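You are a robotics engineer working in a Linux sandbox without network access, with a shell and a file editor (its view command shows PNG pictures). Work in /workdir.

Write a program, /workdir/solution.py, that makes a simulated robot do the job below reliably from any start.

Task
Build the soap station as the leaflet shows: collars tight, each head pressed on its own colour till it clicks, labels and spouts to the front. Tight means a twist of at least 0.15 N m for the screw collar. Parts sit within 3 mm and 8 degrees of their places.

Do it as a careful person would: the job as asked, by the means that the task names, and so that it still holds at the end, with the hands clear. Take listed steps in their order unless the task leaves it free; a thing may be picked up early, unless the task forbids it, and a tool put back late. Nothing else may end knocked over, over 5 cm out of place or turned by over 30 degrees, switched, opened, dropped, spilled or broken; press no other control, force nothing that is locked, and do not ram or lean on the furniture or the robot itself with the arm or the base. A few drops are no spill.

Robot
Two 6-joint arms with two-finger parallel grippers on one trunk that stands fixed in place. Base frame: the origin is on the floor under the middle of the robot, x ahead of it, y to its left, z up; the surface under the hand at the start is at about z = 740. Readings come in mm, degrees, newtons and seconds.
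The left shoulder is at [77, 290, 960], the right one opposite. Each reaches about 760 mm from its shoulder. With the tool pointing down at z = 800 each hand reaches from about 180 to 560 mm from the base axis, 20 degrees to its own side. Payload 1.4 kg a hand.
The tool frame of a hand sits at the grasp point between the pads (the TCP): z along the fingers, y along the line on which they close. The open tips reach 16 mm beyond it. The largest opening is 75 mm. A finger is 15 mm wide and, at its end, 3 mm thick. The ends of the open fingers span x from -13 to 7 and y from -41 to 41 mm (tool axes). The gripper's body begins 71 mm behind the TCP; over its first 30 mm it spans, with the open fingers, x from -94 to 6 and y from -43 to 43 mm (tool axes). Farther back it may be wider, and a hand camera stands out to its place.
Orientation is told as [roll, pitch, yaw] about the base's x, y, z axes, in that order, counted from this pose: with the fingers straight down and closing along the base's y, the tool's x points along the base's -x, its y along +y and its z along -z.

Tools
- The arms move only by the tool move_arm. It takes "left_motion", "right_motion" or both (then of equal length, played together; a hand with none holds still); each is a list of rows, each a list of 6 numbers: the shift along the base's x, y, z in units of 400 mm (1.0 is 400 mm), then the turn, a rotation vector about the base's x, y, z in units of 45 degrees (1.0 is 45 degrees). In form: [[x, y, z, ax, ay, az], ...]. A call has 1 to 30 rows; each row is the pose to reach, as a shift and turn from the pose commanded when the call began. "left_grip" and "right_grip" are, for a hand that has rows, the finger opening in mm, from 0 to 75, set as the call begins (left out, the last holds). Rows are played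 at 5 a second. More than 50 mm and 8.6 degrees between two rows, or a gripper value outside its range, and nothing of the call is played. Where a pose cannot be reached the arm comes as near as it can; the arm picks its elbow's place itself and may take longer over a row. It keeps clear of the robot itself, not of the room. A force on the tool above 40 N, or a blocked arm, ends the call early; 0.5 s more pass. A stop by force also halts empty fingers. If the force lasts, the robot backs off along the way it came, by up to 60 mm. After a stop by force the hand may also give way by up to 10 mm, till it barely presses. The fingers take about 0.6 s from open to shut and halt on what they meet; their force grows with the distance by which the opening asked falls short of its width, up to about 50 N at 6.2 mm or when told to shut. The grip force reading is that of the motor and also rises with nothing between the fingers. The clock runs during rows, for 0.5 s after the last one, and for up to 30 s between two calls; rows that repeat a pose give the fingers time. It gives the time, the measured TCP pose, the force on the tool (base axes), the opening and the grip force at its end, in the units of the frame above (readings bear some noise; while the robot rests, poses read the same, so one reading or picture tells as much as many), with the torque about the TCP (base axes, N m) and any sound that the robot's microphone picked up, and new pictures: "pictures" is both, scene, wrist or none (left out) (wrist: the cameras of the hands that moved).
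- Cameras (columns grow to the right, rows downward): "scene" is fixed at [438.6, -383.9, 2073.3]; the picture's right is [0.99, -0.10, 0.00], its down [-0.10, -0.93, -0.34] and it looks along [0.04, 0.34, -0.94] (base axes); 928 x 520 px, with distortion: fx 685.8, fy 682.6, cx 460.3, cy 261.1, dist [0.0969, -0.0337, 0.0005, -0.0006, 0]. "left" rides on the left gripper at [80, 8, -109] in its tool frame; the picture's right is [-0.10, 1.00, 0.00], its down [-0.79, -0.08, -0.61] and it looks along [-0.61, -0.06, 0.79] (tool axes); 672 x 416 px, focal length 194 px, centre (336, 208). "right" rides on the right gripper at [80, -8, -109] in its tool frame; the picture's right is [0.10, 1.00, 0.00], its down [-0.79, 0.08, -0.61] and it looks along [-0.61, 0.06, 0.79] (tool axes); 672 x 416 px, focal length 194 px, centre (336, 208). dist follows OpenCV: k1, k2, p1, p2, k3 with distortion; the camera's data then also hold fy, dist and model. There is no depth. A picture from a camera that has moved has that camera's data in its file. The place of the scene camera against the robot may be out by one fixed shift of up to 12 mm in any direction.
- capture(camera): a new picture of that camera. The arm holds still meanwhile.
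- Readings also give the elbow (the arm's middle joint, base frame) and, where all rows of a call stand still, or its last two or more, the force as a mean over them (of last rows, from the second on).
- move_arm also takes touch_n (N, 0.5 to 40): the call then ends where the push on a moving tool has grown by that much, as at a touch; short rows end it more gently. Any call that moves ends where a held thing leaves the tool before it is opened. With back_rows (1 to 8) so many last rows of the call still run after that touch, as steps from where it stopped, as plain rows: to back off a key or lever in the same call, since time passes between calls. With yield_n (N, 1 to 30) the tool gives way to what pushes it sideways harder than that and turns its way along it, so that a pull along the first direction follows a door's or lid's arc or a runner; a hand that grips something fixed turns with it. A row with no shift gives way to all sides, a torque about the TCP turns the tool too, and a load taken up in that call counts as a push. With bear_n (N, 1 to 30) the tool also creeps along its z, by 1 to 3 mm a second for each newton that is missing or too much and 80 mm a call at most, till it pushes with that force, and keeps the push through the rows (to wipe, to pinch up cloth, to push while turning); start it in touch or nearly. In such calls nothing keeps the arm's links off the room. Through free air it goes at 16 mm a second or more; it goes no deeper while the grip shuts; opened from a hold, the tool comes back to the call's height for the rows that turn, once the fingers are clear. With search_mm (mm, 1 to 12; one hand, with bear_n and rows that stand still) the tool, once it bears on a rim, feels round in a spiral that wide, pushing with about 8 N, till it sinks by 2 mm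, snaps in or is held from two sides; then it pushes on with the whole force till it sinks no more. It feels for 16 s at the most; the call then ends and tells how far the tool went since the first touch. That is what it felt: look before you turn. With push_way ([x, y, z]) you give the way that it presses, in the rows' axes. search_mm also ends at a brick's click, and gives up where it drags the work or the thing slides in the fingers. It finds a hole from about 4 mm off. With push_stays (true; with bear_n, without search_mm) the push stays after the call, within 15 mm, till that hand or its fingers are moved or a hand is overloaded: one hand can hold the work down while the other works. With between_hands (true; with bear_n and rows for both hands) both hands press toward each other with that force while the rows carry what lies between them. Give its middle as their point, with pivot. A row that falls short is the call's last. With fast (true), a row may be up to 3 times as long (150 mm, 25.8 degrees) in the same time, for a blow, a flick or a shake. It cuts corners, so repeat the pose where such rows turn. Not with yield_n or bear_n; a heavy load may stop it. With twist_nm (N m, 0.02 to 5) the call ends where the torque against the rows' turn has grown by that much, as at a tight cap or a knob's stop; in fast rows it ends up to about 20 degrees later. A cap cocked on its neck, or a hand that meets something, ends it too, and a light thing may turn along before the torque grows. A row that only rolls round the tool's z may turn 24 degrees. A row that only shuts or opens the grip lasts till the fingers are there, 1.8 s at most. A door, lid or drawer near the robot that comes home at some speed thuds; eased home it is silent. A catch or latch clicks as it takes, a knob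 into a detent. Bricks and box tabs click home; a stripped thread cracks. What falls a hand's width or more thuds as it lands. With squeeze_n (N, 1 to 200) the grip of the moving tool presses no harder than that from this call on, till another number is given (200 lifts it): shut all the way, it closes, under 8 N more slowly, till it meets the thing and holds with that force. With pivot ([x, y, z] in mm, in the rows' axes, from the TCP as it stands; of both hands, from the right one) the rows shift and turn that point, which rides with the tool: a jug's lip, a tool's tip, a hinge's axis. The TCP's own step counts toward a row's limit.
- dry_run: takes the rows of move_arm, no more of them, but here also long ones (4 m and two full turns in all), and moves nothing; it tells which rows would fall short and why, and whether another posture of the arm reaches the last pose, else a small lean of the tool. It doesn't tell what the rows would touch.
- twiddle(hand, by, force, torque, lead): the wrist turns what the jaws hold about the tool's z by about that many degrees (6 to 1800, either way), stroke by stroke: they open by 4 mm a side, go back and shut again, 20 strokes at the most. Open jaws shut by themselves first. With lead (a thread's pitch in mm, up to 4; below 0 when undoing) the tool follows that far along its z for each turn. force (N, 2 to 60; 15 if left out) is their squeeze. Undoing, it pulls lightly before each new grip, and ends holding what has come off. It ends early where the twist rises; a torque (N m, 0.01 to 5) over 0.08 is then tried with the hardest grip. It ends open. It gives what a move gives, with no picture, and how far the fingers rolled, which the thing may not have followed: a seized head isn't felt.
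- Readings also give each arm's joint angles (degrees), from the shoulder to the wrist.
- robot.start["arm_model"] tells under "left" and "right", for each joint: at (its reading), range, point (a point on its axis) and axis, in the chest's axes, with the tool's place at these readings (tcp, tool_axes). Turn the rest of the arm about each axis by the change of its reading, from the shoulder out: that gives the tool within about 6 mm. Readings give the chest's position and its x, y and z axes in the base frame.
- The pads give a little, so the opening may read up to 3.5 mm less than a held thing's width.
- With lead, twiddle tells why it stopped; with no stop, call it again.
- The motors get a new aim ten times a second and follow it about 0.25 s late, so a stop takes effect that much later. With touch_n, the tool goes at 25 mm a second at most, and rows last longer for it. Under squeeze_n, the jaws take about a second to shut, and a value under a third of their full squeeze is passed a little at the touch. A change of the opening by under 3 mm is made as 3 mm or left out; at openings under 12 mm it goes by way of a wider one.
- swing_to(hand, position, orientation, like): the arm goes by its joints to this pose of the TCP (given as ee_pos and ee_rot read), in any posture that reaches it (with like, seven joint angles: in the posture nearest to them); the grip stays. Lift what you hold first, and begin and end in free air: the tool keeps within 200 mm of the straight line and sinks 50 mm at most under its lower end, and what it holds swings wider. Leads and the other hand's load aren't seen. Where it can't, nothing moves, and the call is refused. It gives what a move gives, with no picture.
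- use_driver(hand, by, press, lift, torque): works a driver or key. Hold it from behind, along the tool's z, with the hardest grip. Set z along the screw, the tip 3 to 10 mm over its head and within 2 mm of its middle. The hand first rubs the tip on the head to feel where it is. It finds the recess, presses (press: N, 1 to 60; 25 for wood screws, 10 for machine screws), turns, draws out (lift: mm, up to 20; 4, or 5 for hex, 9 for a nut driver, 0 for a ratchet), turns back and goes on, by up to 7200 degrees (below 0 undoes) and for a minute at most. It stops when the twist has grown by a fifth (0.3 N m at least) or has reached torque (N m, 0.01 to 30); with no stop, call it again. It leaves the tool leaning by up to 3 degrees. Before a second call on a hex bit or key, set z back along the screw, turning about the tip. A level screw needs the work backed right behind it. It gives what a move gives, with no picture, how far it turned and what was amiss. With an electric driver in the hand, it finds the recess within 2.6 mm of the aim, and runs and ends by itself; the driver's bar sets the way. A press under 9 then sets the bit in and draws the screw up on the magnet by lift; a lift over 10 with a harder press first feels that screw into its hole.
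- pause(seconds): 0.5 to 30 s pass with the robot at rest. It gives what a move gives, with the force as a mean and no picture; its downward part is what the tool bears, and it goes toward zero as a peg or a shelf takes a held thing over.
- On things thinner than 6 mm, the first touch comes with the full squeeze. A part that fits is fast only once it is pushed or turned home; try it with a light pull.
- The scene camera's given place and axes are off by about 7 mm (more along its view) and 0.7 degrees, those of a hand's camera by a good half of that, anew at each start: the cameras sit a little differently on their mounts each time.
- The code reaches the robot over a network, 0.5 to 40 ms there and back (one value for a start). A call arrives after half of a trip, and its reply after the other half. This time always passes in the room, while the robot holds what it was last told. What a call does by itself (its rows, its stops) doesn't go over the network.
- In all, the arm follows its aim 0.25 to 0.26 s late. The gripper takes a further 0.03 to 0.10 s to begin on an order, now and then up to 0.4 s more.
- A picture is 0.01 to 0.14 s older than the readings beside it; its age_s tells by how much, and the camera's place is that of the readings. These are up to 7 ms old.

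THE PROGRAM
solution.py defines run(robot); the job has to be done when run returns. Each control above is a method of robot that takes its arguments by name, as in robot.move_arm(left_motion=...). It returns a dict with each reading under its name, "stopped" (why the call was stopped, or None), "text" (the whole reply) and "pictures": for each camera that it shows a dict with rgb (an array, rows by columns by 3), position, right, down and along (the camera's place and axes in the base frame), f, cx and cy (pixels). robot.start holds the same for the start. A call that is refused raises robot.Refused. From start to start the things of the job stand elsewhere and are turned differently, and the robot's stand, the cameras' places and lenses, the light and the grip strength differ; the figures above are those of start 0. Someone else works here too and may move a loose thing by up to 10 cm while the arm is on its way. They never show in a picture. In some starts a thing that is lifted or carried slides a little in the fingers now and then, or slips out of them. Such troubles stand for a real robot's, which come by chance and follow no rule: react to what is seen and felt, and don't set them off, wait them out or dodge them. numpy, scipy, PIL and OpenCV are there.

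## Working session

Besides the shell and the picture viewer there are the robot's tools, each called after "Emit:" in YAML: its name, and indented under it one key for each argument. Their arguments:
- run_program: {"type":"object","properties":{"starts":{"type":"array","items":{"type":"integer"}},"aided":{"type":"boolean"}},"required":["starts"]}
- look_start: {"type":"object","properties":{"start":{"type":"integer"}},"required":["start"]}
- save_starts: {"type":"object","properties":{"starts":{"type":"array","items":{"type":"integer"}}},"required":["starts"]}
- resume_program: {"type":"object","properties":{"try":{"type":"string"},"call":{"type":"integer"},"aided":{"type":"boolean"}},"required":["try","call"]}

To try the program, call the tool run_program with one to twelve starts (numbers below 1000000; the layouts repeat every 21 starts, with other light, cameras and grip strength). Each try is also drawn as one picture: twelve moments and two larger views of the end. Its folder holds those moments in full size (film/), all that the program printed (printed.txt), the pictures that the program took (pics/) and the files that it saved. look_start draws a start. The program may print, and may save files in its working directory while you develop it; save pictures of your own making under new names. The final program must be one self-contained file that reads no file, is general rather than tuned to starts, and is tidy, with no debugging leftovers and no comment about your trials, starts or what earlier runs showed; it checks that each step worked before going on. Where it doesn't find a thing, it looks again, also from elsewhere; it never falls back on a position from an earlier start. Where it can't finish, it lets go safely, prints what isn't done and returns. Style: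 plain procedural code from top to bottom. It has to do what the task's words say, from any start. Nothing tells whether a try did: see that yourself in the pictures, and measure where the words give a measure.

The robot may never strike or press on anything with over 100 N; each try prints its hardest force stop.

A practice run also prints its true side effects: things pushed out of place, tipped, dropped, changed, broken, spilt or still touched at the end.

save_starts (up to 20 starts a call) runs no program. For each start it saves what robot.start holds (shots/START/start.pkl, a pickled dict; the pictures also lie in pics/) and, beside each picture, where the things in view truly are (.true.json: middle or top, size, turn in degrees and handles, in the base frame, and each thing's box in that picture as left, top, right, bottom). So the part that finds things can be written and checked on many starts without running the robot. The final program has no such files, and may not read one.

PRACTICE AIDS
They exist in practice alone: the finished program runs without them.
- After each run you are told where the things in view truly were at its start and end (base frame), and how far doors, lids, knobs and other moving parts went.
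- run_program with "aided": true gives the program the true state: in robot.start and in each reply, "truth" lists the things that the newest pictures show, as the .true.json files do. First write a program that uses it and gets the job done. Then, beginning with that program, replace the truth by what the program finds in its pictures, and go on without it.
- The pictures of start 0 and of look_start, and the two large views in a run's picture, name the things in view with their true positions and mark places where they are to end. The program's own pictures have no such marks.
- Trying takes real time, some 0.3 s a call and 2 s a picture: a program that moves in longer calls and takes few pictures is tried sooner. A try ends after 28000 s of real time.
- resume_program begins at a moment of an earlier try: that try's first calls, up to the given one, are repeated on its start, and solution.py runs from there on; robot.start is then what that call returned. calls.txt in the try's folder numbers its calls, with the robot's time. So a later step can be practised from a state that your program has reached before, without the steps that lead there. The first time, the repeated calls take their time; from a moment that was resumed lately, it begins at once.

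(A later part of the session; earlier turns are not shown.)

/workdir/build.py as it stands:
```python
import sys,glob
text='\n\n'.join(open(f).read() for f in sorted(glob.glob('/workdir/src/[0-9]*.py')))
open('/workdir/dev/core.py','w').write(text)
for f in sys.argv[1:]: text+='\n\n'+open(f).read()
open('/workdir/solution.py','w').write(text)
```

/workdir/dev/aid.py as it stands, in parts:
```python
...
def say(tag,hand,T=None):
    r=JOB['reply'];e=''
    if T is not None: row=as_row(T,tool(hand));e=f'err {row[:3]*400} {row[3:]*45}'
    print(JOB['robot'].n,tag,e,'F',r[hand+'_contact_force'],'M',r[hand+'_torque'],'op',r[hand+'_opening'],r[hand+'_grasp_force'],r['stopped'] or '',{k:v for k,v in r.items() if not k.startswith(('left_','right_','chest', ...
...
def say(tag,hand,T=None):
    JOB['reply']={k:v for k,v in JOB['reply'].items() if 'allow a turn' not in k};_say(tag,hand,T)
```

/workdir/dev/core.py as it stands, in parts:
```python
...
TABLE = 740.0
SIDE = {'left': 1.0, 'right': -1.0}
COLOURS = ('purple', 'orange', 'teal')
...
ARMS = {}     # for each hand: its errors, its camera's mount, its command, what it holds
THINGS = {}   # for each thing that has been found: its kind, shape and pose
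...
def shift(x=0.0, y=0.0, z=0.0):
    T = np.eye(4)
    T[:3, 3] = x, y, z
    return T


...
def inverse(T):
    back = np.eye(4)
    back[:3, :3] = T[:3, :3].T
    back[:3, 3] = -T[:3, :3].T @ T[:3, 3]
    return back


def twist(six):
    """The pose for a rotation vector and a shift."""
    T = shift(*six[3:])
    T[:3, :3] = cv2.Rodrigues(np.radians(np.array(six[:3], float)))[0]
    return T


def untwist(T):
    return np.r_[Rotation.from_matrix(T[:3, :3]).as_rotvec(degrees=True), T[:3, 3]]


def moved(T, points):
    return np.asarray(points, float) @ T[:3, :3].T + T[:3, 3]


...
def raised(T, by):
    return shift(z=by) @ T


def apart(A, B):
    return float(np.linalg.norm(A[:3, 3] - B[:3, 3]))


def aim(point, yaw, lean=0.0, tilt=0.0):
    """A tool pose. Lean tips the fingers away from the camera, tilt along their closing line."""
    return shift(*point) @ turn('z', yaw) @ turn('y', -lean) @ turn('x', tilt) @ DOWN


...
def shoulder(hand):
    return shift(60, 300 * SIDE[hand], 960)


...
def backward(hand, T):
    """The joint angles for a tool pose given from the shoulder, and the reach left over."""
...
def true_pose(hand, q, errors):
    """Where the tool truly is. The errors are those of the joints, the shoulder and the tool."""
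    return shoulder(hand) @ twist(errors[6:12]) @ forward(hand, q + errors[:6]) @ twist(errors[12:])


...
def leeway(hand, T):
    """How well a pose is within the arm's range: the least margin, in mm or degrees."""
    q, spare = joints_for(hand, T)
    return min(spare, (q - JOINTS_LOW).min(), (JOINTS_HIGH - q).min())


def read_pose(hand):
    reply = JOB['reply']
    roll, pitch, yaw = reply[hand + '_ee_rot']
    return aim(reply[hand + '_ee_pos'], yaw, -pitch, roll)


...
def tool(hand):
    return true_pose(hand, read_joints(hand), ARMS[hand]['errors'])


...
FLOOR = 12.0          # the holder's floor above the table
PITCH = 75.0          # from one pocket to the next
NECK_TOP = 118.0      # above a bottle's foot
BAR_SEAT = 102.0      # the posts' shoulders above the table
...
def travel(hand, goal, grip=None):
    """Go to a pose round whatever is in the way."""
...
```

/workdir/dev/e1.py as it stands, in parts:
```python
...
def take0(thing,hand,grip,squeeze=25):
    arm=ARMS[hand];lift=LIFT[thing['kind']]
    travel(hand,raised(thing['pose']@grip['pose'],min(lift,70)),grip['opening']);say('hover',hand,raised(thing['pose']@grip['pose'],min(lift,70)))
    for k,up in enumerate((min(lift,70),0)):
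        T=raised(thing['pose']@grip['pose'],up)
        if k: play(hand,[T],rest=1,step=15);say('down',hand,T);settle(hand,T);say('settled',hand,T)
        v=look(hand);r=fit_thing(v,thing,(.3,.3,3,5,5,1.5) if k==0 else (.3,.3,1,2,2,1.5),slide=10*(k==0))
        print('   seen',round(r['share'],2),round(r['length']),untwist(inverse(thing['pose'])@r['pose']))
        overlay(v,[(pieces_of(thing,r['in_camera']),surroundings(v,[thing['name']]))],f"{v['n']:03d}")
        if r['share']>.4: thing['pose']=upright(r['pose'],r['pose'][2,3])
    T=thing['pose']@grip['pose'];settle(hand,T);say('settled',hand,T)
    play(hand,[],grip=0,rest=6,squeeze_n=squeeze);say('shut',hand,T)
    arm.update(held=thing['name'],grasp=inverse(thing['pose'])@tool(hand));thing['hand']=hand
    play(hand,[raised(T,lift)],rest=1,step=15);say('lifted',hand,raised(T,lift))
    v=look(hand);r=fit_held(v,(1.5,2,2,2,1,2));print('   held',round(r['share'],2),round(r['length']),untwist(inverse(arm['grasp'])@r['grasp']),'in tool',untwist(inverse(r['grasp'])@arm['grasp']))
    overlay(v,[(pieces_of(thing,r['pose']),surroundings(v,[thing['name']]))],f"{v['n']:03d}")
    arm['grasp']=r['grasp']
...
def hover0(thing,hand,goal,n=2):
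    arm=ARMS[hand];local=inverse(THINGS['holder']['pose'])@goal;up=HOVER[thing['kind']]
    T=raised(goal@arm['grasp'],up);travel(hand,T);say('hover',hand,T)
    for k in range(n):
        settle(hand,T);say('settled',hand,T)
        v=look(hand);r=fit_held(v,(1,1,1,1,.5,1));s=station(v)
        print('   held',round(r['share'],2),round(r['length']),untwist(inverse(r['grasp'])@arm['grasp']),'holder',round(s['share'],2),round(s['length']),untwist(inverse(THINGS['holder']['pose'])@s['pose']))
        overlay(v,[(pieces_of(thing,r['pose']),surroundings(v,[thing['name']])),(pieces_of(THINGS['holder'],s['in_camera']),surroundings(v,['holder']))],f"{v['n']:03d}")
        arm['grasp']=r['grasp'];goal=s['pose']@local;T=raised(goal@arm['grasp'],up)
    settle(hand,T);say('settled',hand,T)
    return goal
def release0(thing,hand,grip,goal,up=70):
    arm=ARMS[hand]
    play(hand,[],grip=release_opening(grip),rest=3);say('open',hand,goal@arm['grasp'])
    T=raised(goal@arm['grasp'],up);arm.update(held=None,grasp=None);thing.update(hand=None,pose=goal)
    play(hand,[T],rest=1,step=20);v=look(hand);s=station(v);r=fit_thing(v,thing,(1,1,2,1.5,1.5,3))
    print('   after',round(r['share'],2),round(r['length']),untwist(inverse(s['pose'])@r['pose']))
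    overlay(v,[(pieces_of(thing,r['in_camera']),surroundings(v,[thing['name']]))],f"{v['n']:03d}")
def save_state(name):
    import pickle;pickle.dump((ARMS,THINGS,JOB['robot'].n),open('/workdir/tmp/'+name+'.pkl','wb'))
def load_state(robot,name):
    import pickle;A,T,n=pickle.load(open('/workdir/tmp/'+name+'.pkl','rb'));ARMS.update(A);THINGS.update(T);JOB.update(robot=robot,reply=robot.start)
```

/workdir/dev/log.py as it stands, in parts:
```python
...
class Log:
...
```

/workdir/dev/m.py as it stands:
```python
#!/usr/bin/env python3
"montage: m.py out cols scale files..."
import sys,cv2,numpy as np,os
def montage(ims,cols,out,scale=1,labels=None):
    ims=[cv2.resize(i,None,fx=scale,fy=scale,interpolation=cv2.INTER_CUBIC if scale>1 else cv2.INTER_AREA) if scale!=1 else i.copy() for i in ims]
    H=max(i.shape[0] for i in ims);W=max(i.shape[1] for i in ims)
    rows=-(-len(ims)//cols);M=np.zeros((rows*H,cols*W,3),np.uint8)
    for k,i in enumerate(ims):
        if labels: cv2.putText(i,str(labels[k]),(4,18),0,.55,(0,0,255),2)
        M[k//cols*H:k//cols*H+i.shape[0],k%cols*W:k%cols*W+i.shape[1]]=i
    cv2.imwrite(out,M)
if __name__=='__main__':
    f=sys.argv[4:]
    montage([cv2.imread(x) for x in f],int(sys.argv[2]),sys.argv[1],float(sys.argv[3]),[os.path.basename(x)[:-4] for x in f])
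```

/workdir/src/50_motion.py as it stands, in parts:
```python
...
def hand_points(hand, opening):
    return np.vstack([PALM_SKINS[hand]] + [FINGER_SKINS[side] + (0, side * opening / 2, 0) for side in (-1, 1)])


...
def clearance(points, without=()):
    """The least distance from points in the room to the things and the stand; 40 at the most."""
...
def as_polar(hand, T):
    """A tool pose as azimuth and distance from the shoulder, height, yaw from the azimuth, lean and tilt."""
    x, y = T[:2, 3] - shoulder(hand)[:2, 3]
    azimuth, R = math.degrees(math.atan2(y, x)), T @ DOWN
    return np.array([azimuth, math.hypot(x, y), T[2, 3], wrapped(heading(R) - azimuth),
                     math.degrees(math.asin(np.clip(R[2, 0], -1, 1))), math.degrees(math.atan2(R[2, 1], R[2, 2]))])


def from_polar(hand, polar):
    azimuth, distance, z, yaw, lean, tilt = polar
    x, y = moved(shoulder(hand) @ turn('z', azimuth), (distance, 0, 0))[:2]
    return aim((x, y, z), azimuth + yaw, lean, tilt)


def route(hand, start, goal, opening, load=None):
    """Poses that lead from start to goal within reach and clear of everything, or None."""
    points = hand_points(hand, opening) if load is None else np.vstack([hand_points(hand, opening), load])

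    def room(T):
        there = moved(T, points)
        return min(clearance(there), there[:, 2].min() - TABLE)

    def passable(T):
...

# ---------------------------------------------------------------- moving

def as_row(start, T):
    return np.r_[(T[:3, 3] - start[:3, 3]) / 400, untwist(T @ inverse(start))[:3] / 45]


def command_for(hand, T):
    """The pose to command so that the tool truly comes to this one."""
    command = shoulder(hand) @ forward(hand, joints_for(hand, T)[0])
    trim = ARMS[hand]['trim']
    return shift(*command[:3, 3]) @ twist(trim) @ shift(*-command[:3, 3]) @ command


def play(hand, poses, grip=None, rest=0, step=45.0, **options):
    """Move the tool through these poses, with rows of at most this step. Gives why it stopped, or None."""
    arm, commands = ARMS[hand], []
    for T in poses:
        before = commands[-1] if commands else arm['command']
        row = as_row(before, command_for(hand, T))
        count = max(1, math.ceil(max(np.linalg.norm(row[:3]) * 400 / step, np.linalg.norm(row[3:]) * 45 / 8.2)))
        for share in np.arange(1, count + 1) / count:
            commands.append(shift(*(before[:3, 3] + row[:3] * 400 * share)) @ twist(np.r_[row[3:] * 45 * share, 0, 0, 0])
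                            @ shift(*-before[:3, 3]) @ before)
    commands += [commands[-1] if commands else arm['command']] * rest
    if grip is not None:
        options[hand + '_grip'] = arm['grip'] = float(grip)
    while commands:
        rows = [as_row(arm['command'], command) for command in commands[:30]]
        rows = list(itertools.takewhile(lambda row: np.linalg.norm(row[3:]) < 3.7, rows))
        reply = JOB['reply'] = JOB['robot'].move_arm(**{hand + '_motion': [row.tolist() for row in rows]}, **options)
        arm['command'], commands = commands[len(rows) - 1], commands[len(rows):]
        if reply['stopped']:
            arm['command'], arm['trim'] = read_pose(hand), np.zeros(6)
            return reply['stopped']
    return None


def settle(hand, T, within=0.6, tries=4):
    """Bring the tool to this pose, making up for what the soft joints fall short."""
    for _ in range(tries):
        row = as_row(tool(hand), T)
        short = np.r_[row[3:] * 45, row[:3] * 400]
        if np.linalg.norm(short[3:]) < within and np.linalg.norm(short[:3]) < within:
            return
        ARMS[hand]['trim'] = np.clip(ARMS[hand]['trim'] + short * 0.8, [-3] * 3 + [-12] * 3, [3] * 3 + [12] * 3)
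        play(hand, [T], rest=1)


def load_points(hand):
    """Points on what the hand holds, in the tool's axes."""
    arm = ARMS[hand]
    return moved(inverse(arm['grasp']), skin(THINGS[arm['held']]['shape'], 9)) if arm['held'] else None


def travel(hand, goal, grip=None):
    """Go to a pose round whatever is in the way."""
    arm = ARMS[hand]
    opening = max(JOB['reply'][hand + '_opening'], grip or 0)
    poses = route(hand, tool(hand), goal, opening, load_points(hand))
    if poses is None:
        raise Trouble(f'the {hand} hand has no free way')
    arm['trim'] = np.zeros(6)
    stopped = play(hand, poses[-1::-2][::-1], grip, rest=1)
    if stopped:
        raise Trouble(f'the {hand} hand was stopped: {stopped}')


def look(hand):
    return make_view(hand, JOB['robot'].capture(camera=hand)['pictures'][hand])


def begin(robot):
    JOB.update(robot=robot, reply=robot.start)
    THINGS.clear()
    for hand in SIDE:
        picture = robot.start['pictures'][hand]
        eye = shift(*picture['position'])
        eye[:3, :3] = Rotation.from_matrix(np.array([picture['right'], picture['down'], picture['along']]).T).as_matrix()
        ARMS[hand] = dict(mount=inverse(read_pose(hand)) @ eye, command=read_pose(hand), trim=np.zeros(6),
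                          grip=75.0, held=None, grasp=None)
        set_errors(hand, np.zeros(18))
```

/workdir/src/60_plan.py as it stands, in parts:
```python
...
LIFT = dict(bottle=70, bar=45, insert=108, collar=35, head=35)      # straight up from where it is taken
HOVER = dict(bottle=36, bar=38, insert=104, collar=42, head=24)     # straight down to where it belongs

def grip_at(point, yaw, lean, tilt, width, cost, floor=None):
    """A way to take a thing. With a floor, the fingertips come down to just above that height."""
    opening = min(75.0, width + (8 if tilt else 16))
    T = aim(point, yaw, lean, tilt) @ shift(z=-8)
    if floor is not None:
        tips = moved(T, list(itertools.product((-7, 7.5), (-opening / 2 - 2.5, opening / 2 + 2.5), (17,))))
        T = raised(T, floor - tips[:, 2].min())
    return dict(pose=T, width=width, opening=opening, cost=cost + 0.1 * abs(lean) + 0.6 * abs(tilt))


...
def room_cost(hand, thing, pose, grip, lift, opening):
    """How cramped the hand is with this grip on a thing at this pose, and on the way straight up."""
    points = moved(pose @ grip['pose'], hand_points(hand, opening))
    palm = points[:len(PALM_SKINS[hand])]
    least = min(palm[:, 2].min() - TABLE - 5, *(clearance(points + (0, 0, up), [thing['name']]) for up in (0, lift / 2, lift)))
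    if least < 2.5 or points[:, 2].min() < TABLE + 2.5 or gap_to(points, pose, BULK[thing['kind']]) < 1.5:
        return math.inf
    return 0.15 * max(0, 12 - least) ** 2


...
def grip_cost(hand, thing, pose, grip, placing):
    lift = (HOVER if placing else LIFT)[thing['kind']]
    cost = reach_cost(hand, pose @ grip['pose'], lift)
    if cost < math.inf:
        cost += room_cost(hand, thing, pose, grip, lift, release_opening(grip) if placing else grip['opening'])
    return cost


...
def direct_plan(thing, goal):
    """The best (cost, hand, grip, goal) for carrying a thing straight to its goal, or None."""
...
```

```bash
cd /workdir; python - <<'EOF'
import re
s=open('src/50_motion.py').read()
a=s.index('def route(');b=s.index('# ---------------------------------------------------------------- moving')
s=s[:a]+'''def polar_line(hand, a, b):
    """Poses from a to b, both polar, about 20 mm or 4 degrees apart."""
    change = b - a
    length = np.linalg.norm([math.radians(change[0]) * max(a[1], b[1]), change[1], change[2]])
    count = max(1, math.ceil(max(length / 20, np.abs([change[0] + change[3], *change[4:]]).sum() / 4)))
    return [from_polar(hand, a + change * (i + 1) / count) for i in range(count)]


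def route(hand, start, goal, opening, load=None, level=False):
    """Poses that lead from start to goal within reach and clear of everything, or None.

    The load is points on what the hand holds; with level, it is not tipped on the way.
    """
    points = hand_points(hand, opening) if load is None else np.vstack([hand_points(hand, opening), load])

    def room(T):
        there = moved(T, points)
        return min(clearance(there), there[:, 2].min() - TABLE)

    def passable(T):
        wanted = min(18, *(gap - 1.5 + 0.15 * max(0, apart(T, end) - 20) for end, gap in ends))
        return leeway(hand, T) > least_leeway and room(T) > wanted

    def free(p, q):
        poses = polar_line(hand, p, q)
        return all(map(passable, poses[::-4])) and all(map(passable, poses))

    def grow(tree, target):
        """Add a branch towards the target to a list of (polar pose, way to it)."""
        node, way = min(tree, key=lambda item: np.linalg.norm((item[0] - target) * weights))
        share = min(1.0, 120 / (np.linalg.norm((target - node) * weights) + 1e-6))
        new = node + (target - node) * share
        if free(node, new):
            tree.append((new, way + [new]))
            return share == 1 or grow(tree, target)
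        return False

    def search():
        for height, distance in itertools.product(np.arange(min(a[2], b[2]), 1060, 30), (800, 560, 450)):
            way = [a] + [np.r_[end[0], min(end[1], distance), max(end[2], height), end[3:]] for end in (a, b)] + [b]
            if all(free(way[i], way[i + 1]) for i in (0, 2, 1)):
                return way
        low = np.r_[min(a[0], b[0]) - 35, 200, 800, -140, np.minimum(a, b)[4:] - (0 if level else 20, 0)]
        high = np.r_[max(a[0], b[0]) + 35, 680, 1090, 140, np.maximum(a, b)[4:] + (0 if level else 25, 0)]
        trees = [(a, [a])], [(b, [b])]
        for attempt in range(700):
            this, other = trees[attempt % 2], trees[1 - attempt % 2]
            size = len(this)
            target = chance.uniform(low, high)
            if attempt % 3 == 0:
                target = this[0][0] + (target - this[0][0]) * chance.random(6) / 2
            grow(this, np.minimum(target, (np.inf,) * 4 + (86, np.inf)))
            if len(this) > size and grow(other, this[-1][0]):
                return trees[0][-1][1] + trees[1][-1][1][-2::-1]
        return None

    ends = [(start, room(start)), (goal, room(goal))]
    least_leeway = min(2, leeway(hand, start) - 1, leeway(hand, goal) - 1)
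    a, b = as_polar(hand, start), as_polar(hand, goal)
    weights, chance = np.array([7, 1, 1, 2, 3.5, 3.5]), np.random.default_rng(0)
    way = [a, b] if free(a, b) else search()
    if way is None:
        return None
    poses, at = [], 0
    while at < len(way) - 1:
        to = next(i for i in range(len(way) - 1, at, -1) if i == at + 1 or free(way[at], way[i]))
        poses, at = poses + polar_line(hand, way[at], way[to]), to
    return poses


'''+s[b:]
s=s.replace('''        arm['command'], commands = commands[len(rows) - 1], commands[len(rows):]
        if reply['stopped']:
            arm['command'], arm['trim'] = read_pose(hand), np.zeros(6)
            return reply['stopped']
''','''        if reply['stopped']:
            arm['command'], arm['trim'] = read_pose(hand), np.zeros(6)
            return reply['stopped']
        arm['command'], commands = commands[len(rows) - 1], commands[len(rows):]
''')
a=s.index('def settle(');b=s.index('def load_points')
s=s[:a]+'''def glide(hand, T, speed=12.0, **options):
    """Move straight to a pose, gently at both ends, at about this many mm a row."""
    arm = ARMS[hand]
    start = true_pose(hand, backward(hand, inverse(shoulder(hand)) @ arm['command'])[0], arm['errors'])
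    start = shift(*start[:3, 3]) @ inverse(twist(arm['trim'])) @ shift(*-start[:3, 3]) @ start
    change = untwist(inverse(start) @ T)
    count = 3 + int(max(np.linalg.norm(change[3:]), 3 * np.linalg.norm(change[:3])) / speed)
    return play(hand, [start @ twist(change * (1 - math.cos(math.pi * (i + 1) / count)) / 2) for i in range(count)], **options)


def settle(hand, T, within=0.5, tries=4):
    """Bring the tool to this pose, making up for what the soft joints fall short; its height matters least."""
    arm = ARMS[hand]
    for _ in range(tries):
        row = as_row(tool(hand), T)
        short = np.r_[row[3:] * 45, row[:3] * 400]
        if np.linalg.norm(short[3:5]) < within and abs(short[5]) < 3 * within and np.linalg.norm(short[:3]) < 0.8:
            return
        before = arm['command']
        arm['trim'] = np.clip(arm['trim'] + short * (0.4, 0.4, 0.4, 0.7, 0.7, 0.3), [-3] * 3 + [-12] * 3, [3] * 3 + [12] * 3)
        change = untwist(inverse(before) @ command_for(hand, T))
        send(hand, [before @ twist(change * share) for share in (0.15, 0.5, 0.85, 1)])


'''+s[b:]
s=s.replace('''    commands += [commands[-1] if commands else arm['command']] * rest
    if grip is not None:
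        options[hand + '_grip'] = arm['grip'] = float(grip)
    while commands:''','''    if grip is not None:
        options[hand + '_grip'] = float(grip)
    return send(hand, commands + [commands[-1] if commands else arm['command']] * rest, **options)


def send(hand, commands, **options):
    """Give the arm one row for each commanded pose. Gives why it stopped, or None."""
    arm = ARMS[hand]
    while commands:''')
s=s.replace("poses = route(hand, tool(hand), goal, opening, load_points(hand))","level = bool(arm['held']) and THINGS[arm['held']]['kind'] in ('bottle', 'bar')\n    poses = route(hand, tool(hand), goal, opening, load_points(hand), level)")
s=s.replace("stopped = play(hand, poses[-1::-2][::-1], grip, rest=1)","stopped = play(hand, poses[:1] + poses[1:-2:2] + poses[-2:], grip)")
s=s.replace("grip=75.0, ","")
open('src/50_motion.py','w').write(s)
s=open('src/60_plan.py').read()
s=s.replace("""    points = moved(pose @ grip['pose'], hand_points(hand, opening))
""","""    points = moved(pose @ grip['pose'], hand_points(hand, opening))
""")
s=s.replace("""    lift = (HOVER if placing else LIFT)[thing['kind']]
""","""    lift = (HOVER if placing else LIFT)[thing['kind']]
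    if placing and thing['kind'] == 'bar':
        pose, lift = raised(pose, BAR_SHORT), lift - BAR_SHORT
""")
s=s.replace("\n\n\ndef grip_at","\nBAR_SHORT = 12      # the bar is let go this far up its pins, as the fingertips reach below it\n\n\ndef grip_at",1)
open('src/60_plan.py','w').write(s)
s=open('dev/e1.py').read()
s=s.replace("if k: play(hand,[T],rest=1,step=15);say('down',hand,T);settle(hand,T);say('settled',hand,T)","if k: glide(hand,T);say('down',hand,T)")
s=s.replace("T=thing['pose']@grip['pose'];settle(hand,T);","T=thing['pose']@grip['pose'];glide(hand,T);settle(hand,T);")
s=s.replace("play(hand,[raised(T,lift)],rest=1,step=15)","glide(hand,raised(T,lift))")
s=s.replace("        settle(hand,T);say('settled',hand,T)\n        v=look(hand);r=fit_held","        v=look(hand);r=fit_held").replace("T=raised(goal@arm['grasp'],up)\n    settle(hand,T);say('settled',hand,T)","T=raised(goal@arm['grasp'],up)\n        glide(hand,T);say('glide',hand,T);settle(hand,T);say('settled',hand,T)")
open('dev/e1.py','w').write(s)
EOF
cat > dev/e2.py <<'EOF'
def run(robot):
    robot=Log(robot);load_state(robot,'s4a')
    for k,c in enumerate(COLOURS):
        thing=THINGS[c+' bottle'];goal=THINGS['holder']['pose']@shift((k-1)*PITCH,0,FLOOR)
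        t=time.time();plan=direct_plan(thing,goal)
        if not plan: print('no plan',c);continue
        cost,hand,grip,goal=plan;print(c,hand,round(cost,1),grip['width'],as_polar(hand,thing['pose']@grip['pose']),as_polar(hand,goal@grip['pose']),round(time.time()-t,1))
        take0(thing,hand,grip);goal=hover0(thing,hand,goal)
        for up in(26,16,5,-3):
            T=raised(goal@ARMS[hand]['grasp'],up);glide(hand,T,4);say(f'down {up}',hand,T)
        release0(thing,hand,grip,goal)
    save_state('s4b');print('calls',robot.n)
EOF
python build.py dev/aid.py dev/e1.py dev/e2.py
```

```text
(no output)
```

Emit:
resume_program:
  try: "runs/009_start4"
  call: 30

```text
start 4: the program ran to its end; ended at 148 s after 76 calls; force stops 0; side effects: none; picture: runs/010_start4/film.png
truly, at the start (base frame, mm): soap station holder middle [395.0, 94.0, 799.0], turned -92.0 degrees; locking bar middle [547.0, 98.0, 757.0], turned -81.0 degrees; soap bottle middle [538.0, 466.0, 799.0], turned 133.0 degrees; pump insert middle [524.0, -126.0, 808.0], turned -57.0 degrees; lotion bottle middle [527.0, 282.0, 799.0], turned -61.0 degrees; pump insert middle [557.0, -177.0, 808.0], turned -57.0 degrees; gel bottle middle [474.0, 374.0, 799.0], turned -7.0 degrees; pump insert middle [589.0, -227.0, 808.0], turned -57.0 degrees; screw collar middle [295.0, -79.0, 749.0], turned 115.0 degrees; pump head middle [390.0, 293.0, 749.0], turned -96.0 degrees; screw collar middle [441.0, -153.0, 749.0], turned -5.0 degrees; pump head middle [293.0, 258.0, 749.0], turned -52.0 degrees; screw collar middle [264.0, -256.0, 749.0], turned 72.0 degrees; pump head middle [395.0, 569.0, 749.0], turned -65.0 degrees; bar rest middle [547.0, 98.0, 746.0],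 turned -81.0 degrees; pump holder middle [557.0, -177.0, 790.0], turned -57.0 degrees
truly, at the end (base frame, mm): soap station holder middle [395.0, 94.0, 799.0], turned -92.0 degrees; locking bar middle [547.0, 98.0, 757.0], turned -81.0 degrees; soap bottle middle [399.0, 169.0, 811.0], turned -93.0 degrees; pump insert middle [524.0, -126.0, 808.0], turned -57.0 degrees; lotion bottle middle [394.0, 94.0, 811.0], turned -92.0 degrees; pump insert middle [557.0, -177.0, 808.0], turned -57.0 degrees; gel bottle middle [391.0, 20.0, 811.0], turned -93.0 degrees; pump insert middle [589.0, -227.0, 808.0], turned -57.0 degrees; screw collar middle [295.0, -79.0, 749.0], turned 115.0 degrees; pump head middle [390.0, 293.0, 749.0], turned -96.0 degrees; screw collar middle [441.0, -153.0, 749.0], turned -5.0 degrees; pump head middle [293.0, 258.0, 749.0], turned -52.0 degrees; screw collar middle [264.0, -256.0, 749.0], turned 72.0 degrees; pump head middle [395.0, 569.0, 749.0], turned -65.0 degrees; bar rest middle [547.0, 98.0, 746.0], turned -81.0 degrees; pump holder middle [557.0, -177.0, 790.0], turned -57.0 degrees
5] [ 0.  -0.2  0.1] F [0.7, 0.5, 1.5] M [0.03, 0.04, -0.03] op 47.4 25.7  
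49 down 5 err [ 1.1 -0.5  0.3] [ 0.1 -0.1  0.1] F [0.2, 0.0, 0.5] M [0.03, 0.05, -0.02] op 47.4 25.4  
50 down -3 err [ 0.8 -1.2  2.1] [ 0.1 -0.1  0. ] F [1.3, -1.0, 4.0] M [-0.07, -0.02, -0.01] op 47.4 25.4  
51 open err [ 1.3 -0.7 -0.3] [ 0.1 -0.1  0.1] F [0.1, -0.7, -0.1] M [0.0, 0.01, 0.03] op 57.4 0.0  
   after 0.72 111 [ 1.3 -0.2  0.4  0.7  1.1 11.3]
teal left 1.2 48 [ 10.2 419.2 815.9 -17.2  10.    0. ] [-40.6 431.5 827.9 -51.9  10.    0. ] 0.3
54 hover err [0.2 0.8 4.4] [ 0.2 -0.   0.6] F [0.1, 0.2, 1.2] M [0.02, 0.03, 0.04] op 63.5 0.0  
   seen 0.62 99 [-0.2 -0.5  0.1  0.1 -2.  -2.4]
56 down err [-0.7  0.4  2.4] [ 0.2 -0.1  0.3] F [-0.9, -0.3, 0.7] M [0.02, 0.02, 0.05] op 63.5 0.1  
   seen 0.5 122 [-0.2 -0.8 -0.2  0.4 -0.7  1.3]
60 settled err [ 0.3  0.1 -0.4] [0.1 0.2 0.2] F [2.7, 0.6, -0.9] M [0.04, -0.01, 0.0] op 63.5 0.1  
61 shut err [ 0.6 -0.6  0.1] [ 0.1 -0.1  0. ] F [3.3, 0.3, 0.7] M [-0.06, 0.04, 0.01] op 47.7 25.9  
62 lifted err [ 0.8 -1.3 -2.4] [ 0.1  0.1 -0.1] F [0.8, 0.2, -2.4] M [-0.04, -0.02, 0.0] op 47.7 26.0  
   held 0.52 106 [ 0.   1.1 -0.  -1.3  0.9  0.8] in tool [-0.  -1.1  0.   1.3 -0.9 -0.8]
64 hover err [-1.   0.4 -2.5] [0.1 0.3 0.5] F [6.4, -5.4, 0.2] M [0.0, 0.02, 0.03] op 47.7 25.9  
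   held 0.4 102 [-0.2  0.4  0.1 -0.1 -0.   0.1] holder 0.45 59 [-0.1  0.1 -0.2 -0.2  1.9 -0.1]
66 glide err [-0.1 -0.9  0.7] [-0.1 -0.   0.3] F [-5.0, 3.7, -0.7] M [0.01, -0.04, 0.05] op 47.7 26.0  
67 settled err [-0.2  0.   0.1] [-0.   0.   0.3] F [-3.7, 2.1, -0.7] M [0.01, -0.05, 0.0] op 47.7 25.9  
   held 0.43 101 [ 0.2 -0.2  0.2  0.1 -0.  -0. ] holder 0.43 59 [ 0.1  0.1 -0.3 -0.4  2.3 -0.8]
69 glide err [-0.4  0.2  0.7] [-0.1  0.3  0.2] F [0.1, -1.0, 0.9] M [-0.01, 0.01, -0.01] op 47.7 26.1  
69 settled err [-0.4  0.2  0.7] [-0.1  0.3  0.2] F [0.1, -1.0, 0.9] M [-0.01, 0.01, -0.01] op 47.7 26.1  
70 down 26 err [-0.   0.   0.4] [0.  0.3 0.2] F [0.8, 0.2, 2.1] M [0.01, -0.02, 0.03] op 47.7 25.9  
71 down 16 err [-0.1 -0.2  1.4] [-0.2  0.2  0.2] F [-0.5, 0.5, 0.8] M [-0.01, 0.02, 0.01] op 47.7 26.1  
72 down 5 err [-0.   0.1  1.6] [-0.2  0.3  0.2] F [-0.4, 0.4, 1.3] M [0.01, 0.06, 0.01] op 47.7 25.8  
73 down -3 err [-0.9 -0.2  3.2] [-0.2  0.4  0.1] F [2.4, -2.9, 8.4] M [-0.15, -0.08, 0.0] op 47.7 26.4  
74 open err [-1.2 -0.5  0.7] [-0.3  0.4  0.1] F [-0.1, -0.2, 1.9] M [0.0, 0.07, 0.03] op 57.7 0.1  
   after 0.59 82 [ 0.  -1.2 -0.4 79.5 -0.8 11.7]
calls 76
```

```bash
cd /workdir; tail -2 runs/010_start4/calls.txt | cut -c1-200
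cat > dev/e2.py <<'EOF'
def plan0(thing,goal):
    cost,hand,grip,goal=direct_plan(thing,goal);print(thing['name'],hand,round(cost,1),grip['width'],as_polar(hand,thing['pose']@grip['pose']),as_polar(hand,goal@grip['pose']))
    for h in SIDE:
        P=aim((260,500*SIDE[h],980),20*SIDE[h])
        if h!=hand and apart(tool(h),P)>30: travel(h,P)
    return hand,grip,goal
def run(robot):
    robot=Log(robot);load_state(robot,'s4b')
    thing=THINGS['bar'];hand,grip,goal=plan0(thing,raised(THINGS['holder']['pose'],BAR_SEAT))
    take0(thing,hand,grip,50);goal=hover0(thing,hand,goal)
    for up in(30,22,15,10):
        T=raised(goal@ARMS[hand]['grasp'],up);glide(hand,T,4);say(f'down {up}',hand,T)
    release0(thing,hand,grip,goal)
    thing=THINGS['insert 1'];hand,grip,goal=plan0(thing,THINGS['holder']['pose']@shift(PITCH,0,FLOOR+NECK_TOP))
    take0(thing,hand,grip,30);save_state('s4c');print('calls',robot.n)
EOF
python build.py dev/aid.py dev/e1.py dev/e2.py
```

```text
105 148.5 s move_arm
106 148.5 s capture
```

Emit:
resume_program:
  try: "runs/010_start4"
  call: 106

```text
start 4: the program ran to its end; ended at 207 s after 40 calls; force stops 0; side effects: station pump is still touched; picture: runs/011_start4/film.png
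truly, at the start (base frame, mm): soap station holder middle [395.0, 94.0, 799.0], turned -92.0 degrees; locking bar middle [547.0, 98.0, 757.0], turned -81.0 degrees; soap bottle middle [538.0, 466.0, 799.0], turned 133.0 degrees; pump insert middle [524.0, -126.0, 808.0], turned -57.0 degrees; lotion bottle middle [527.0, 282.0, 799.0], turned -61.0 degrees; pump insert middle [557.0, -177.0, 808.0], turned -57.0 degrees; gel bottle middle [474.0, 374.0, 799.0], turned -7.0 degrees; pump insert middle [589.0, -227.0, 808.0], turned -57.0 degrees; screw collar middle [295.0, -79.0, 749.0], turned 115.0 degrees; pump head middle [390.0, 293.0, 749.0], turned -96.0 degrees; screw collar middle [441.0, -153.0, 749.0], turned -5.0 degrees; pump head middle [293.0, 258.0, 749.0], turned -52.0 degrees; screw collar middle [264.0, -256.0, 749.0], turned 72.0 degrees; pump head middle [395.0, 569.0, 749.0], turned -65.0 degrees; bar rest middle [547.0, 98.0, 746.0], turned -81.0 degrees; pump holder middle [557.0, -177.0, 790.0], turned -57.0 degrees
truly, at the end (base frame, mm): soap station holder middle [395.0, 94.0, 799.0], turned -92.0 degrees; locking bar middle [380.0, 96.0, 862.0], turned -92.0 degrees; soap bottle middle [399.0, 169.0, 811.0], turned -92.0 degrees; pump insert middle [524.0, -126.0, 916.0], turned -57.0 degrees; lotion bottle middle [395.0, 94.0, 811.0], turned -92.0 degrees; pump insert middle [557.0, -177.0, 808.0], turned -57.0 degrees; gel bottle middle [392.0, 19.0, 811.0], turned -93.0 degrees; pump insert middle [589.0, -227.0, 808.0], turned -57.0 degrees; screw collar middle [295.0, -79.0, 749.0], turned 115.0 degrees; pump head middle [390.0, 293.0, 749.0], turned -96.0 degrees; screw collar middle [441.0, -153.0, 749.0], turned -5.0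 degrees; pump head middle [293.0, 258.0, 749.0], turned -52.0 degrees; screw collar middle [264.0, -256.0, 749.0], turned 72.0 degrees; pump head middle [395.0, 569.0, 749.0], turned -65.0 degrees; pump holder middle [556.0, -177.0, 790.0], turned -57.0 degrees; bar rest middle [547.0, 98.0, 746.0], turned -81.0 degrees
76 92 [ 0.2 -0.3 -0.1  0.5 -0.2 -0.7]
9 settled err [0.5 0.2 0.4] [-0.1 -0.1  0.3] F [1.9, -1.0, 0.9] M [0.06, -0.01, 0.0] op 57.7 0.0  
10 shut err [ 0.1 -0.4  1.2] [0.  0.  0.1] F [5.8, -1.8, 1.6] M [0.07, 0.14, 0.02] op 41.5 52.5  
11 lifted err [-1.9  1.3 -4.4] [0.2 0.4 0.2] F [0.0, 0.0, -2.8] M [-0.02, -0.02, 0.0] op 41.5 52.0  
   held 0.91 70 [ 0.5  0.3 -0.2  0.4  0.5  0.3] in tool [-0.5 -0.3  0.2 -0.4 -0.5 -0.3]
13 hover err [-1.5  2.4 -3.7] [0.3 0.6 0.5] F [6.3, -3.7, -1.9] M [0.06, 0.07, 0.04] op 41.5 52.5  
   held 0.97 60 [ 0.1  0.  -0.  -0.2  0.   0.2] holder 0.46 42 [ 0.1  0.  -0.2 -0.   1.3  0.1]
15 glide err [-1.   0.9 -1.7] [0.1 0.3 0.4] F [-1.1, 1.5, -1.8] M [0.0, -0.05, 0.05] op 41.5 52.0  
18 settled err [ 0.  -0.4 -0.1] [-0.   0.1  0.1] F [2.1, -0.7, -0.6] M [0.0, -0.01, 0.0] op 41.5 52.3  
   held 0.96 70 [ 0.1  0.  -0.  -0.1  0.1  0. ] holder 0.0 0 [ 0.  0.  0.  0. -0. -0.]
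20 glide err [ 1.  -0.8  0.1] [ 0.   0.1 -0.1] F [3.0, -0.9, -0.9] M [-0.01, 0.0, 0.03] op 41.5 51.6  
21 settled err [-0.3  0.2 -0.1] [ 0.1  0.2 -0.1] F [4.2, -2.6, -0.6] M [0.02, 0.01, 0.03] op 41.5 52.4  
22 down 30 err [-2.1  1.9  0.3] [ 0.1  0.2 -0. ] F [3.0, -1.7, 0.0] M [0.02, 0.06, 0.0] op 41.5 52.1  
23 down 22 err [-0.6  0.4  4.4] [-0.2 -0.1 -0. ] F [1.3, -1.6, 7.4] M [0.06, -0.05, -0.03] op 41.5 51.9  
24 down 15 err [-1.2 -0.  10. ] [-0.2 -0.4 -0.1] F [0.4, 0.8, 18.1] M [0.25, -0.01, 0.0] op 41.5 52.6  
25 down 10 err [-1.2  0.1 13.3] [-0.3 -0.4  0.1] F [-2.2, 2.1, 25.6] M [0.25, -0.03, -0.03] op 41.5 52.2  
26 open err [-0.5  0.1 26.9] [-0.5 -0.7  0.2] F [1.0, 0.0, 1.2] M [0.01, -0.01, 0.0] op 51.5 0.1  
   after 0.15 85 [ -0.1   2.1  -3.1  -0.8  -3.9 104.9]
insert 1 right 16.8 13 [ 20.5 491.6 863.5   2.5  30.    0. ] [ 44.3 452.9 893.  -16.8  30.    0. ]
30 hover err [-0.2 -1.3 -1.4] [-0.1  0.2  0.1] F [-7.1, -2.6, -1.6] M [0.01, 0.05, 0.04] op 29.4 0.1  
   seen 0.87 39 [ 0.1 -0.   0.2 -0.3 -4.3 -0.4]
32 down err [-1.   0.9  1.3] [-0.1  0.1  0. ] F [-0.2, 0.8, 1.5] M [0.0, 0.04, 0.03] op 29.4 0.1  
   seen 0.74 47 [-0.1 -0.1  0.1 -1.6  0.5  0.2]
37 settled err [ 0.  -0.3 -1.4] [ 0.  -0.1 -0.1] F [-2.1, -1.7, -1.7] M [0.01, 0.01, -0.03] op 29.4 0.1  
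38 shut err [ 1.8 -0.2  0. ] [-0.  -0.4 -0.1] F [0.4, -0.4, 0.1] M [0.02, -0.01, 0.05] op 11.8 29.8  
39 lifted err [ 1.2 -0.7 -0.2] [ 0.1 -0.5 -0.2] F [-3.4, -1.1, -3.2] M [0.0, -0.03, -0.02] op 11.8 29.5  
   held 0.52 77 [-0.4 -1.6 -0.4  3.9  0.3 -2.2] in tool [ 0.4  1.6  0.4 -3.8 -0.4  2.3]
calls 40
```

```bash
cd /workdir/runs/011_start4; head -8 printed.txt | cut -c1-170; ls ov; python ../../dev/m.py ../../tmp/a.png 3 0.62 $(ls ov/*.jpg | head -9)
```

```text
bar left 5.4 42 [-22.3 525.8 765.5 -58.7  20.    0. ] [-31.7 389.1 855.5 -60.8  20.    0. ]
1 hover err [ 2.4 -0.4  1. ] [ 0.1 -0.2 -0. ] F [-1.4, 0.9, 0.1] M [0.01, 0.0, 0.0] op 57.7 0.1  
   seen 0.73 102 [-0.  -0.3  0.2  2.5 -3.   1.5]
3 down err [1.7 1.2 2.4] [ 0.1 -0.  -0.4] F [0.5, 0.8, 3.0] M [0.03, 0.0, -0.01] op 57.7 0.1  
   seen 0.76 92 [ 0.2 -0.3 -0.1  0.5 -0.2 -0.7]
9 settled err [0.5 0.2 0.4] [-0.1 -0.1  0.3] F [1.9, -1.0, 0.9] M [0.06, -0.01, 0.0] op 57.7 0.0  
10 shut err [ 0.1 -0.4  1.2] [0.  0.  0.1] F [5.8, -1.8, 1.6] M [0.07, 0.14, 0.02] op 41.5 52.5  
11 lifted err [-1.9  1.3 -4.4] [0.2 0.4 0.2] F [0.0, 0.0, -2.8] M [-0.02, -0.02, 0.0] op 41.5 52.0  
002.jpg
004.jpg
012.jpg
014.jpg
019.jpg
028.jpg
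031.jpg
033.jpg
040.jpg
```

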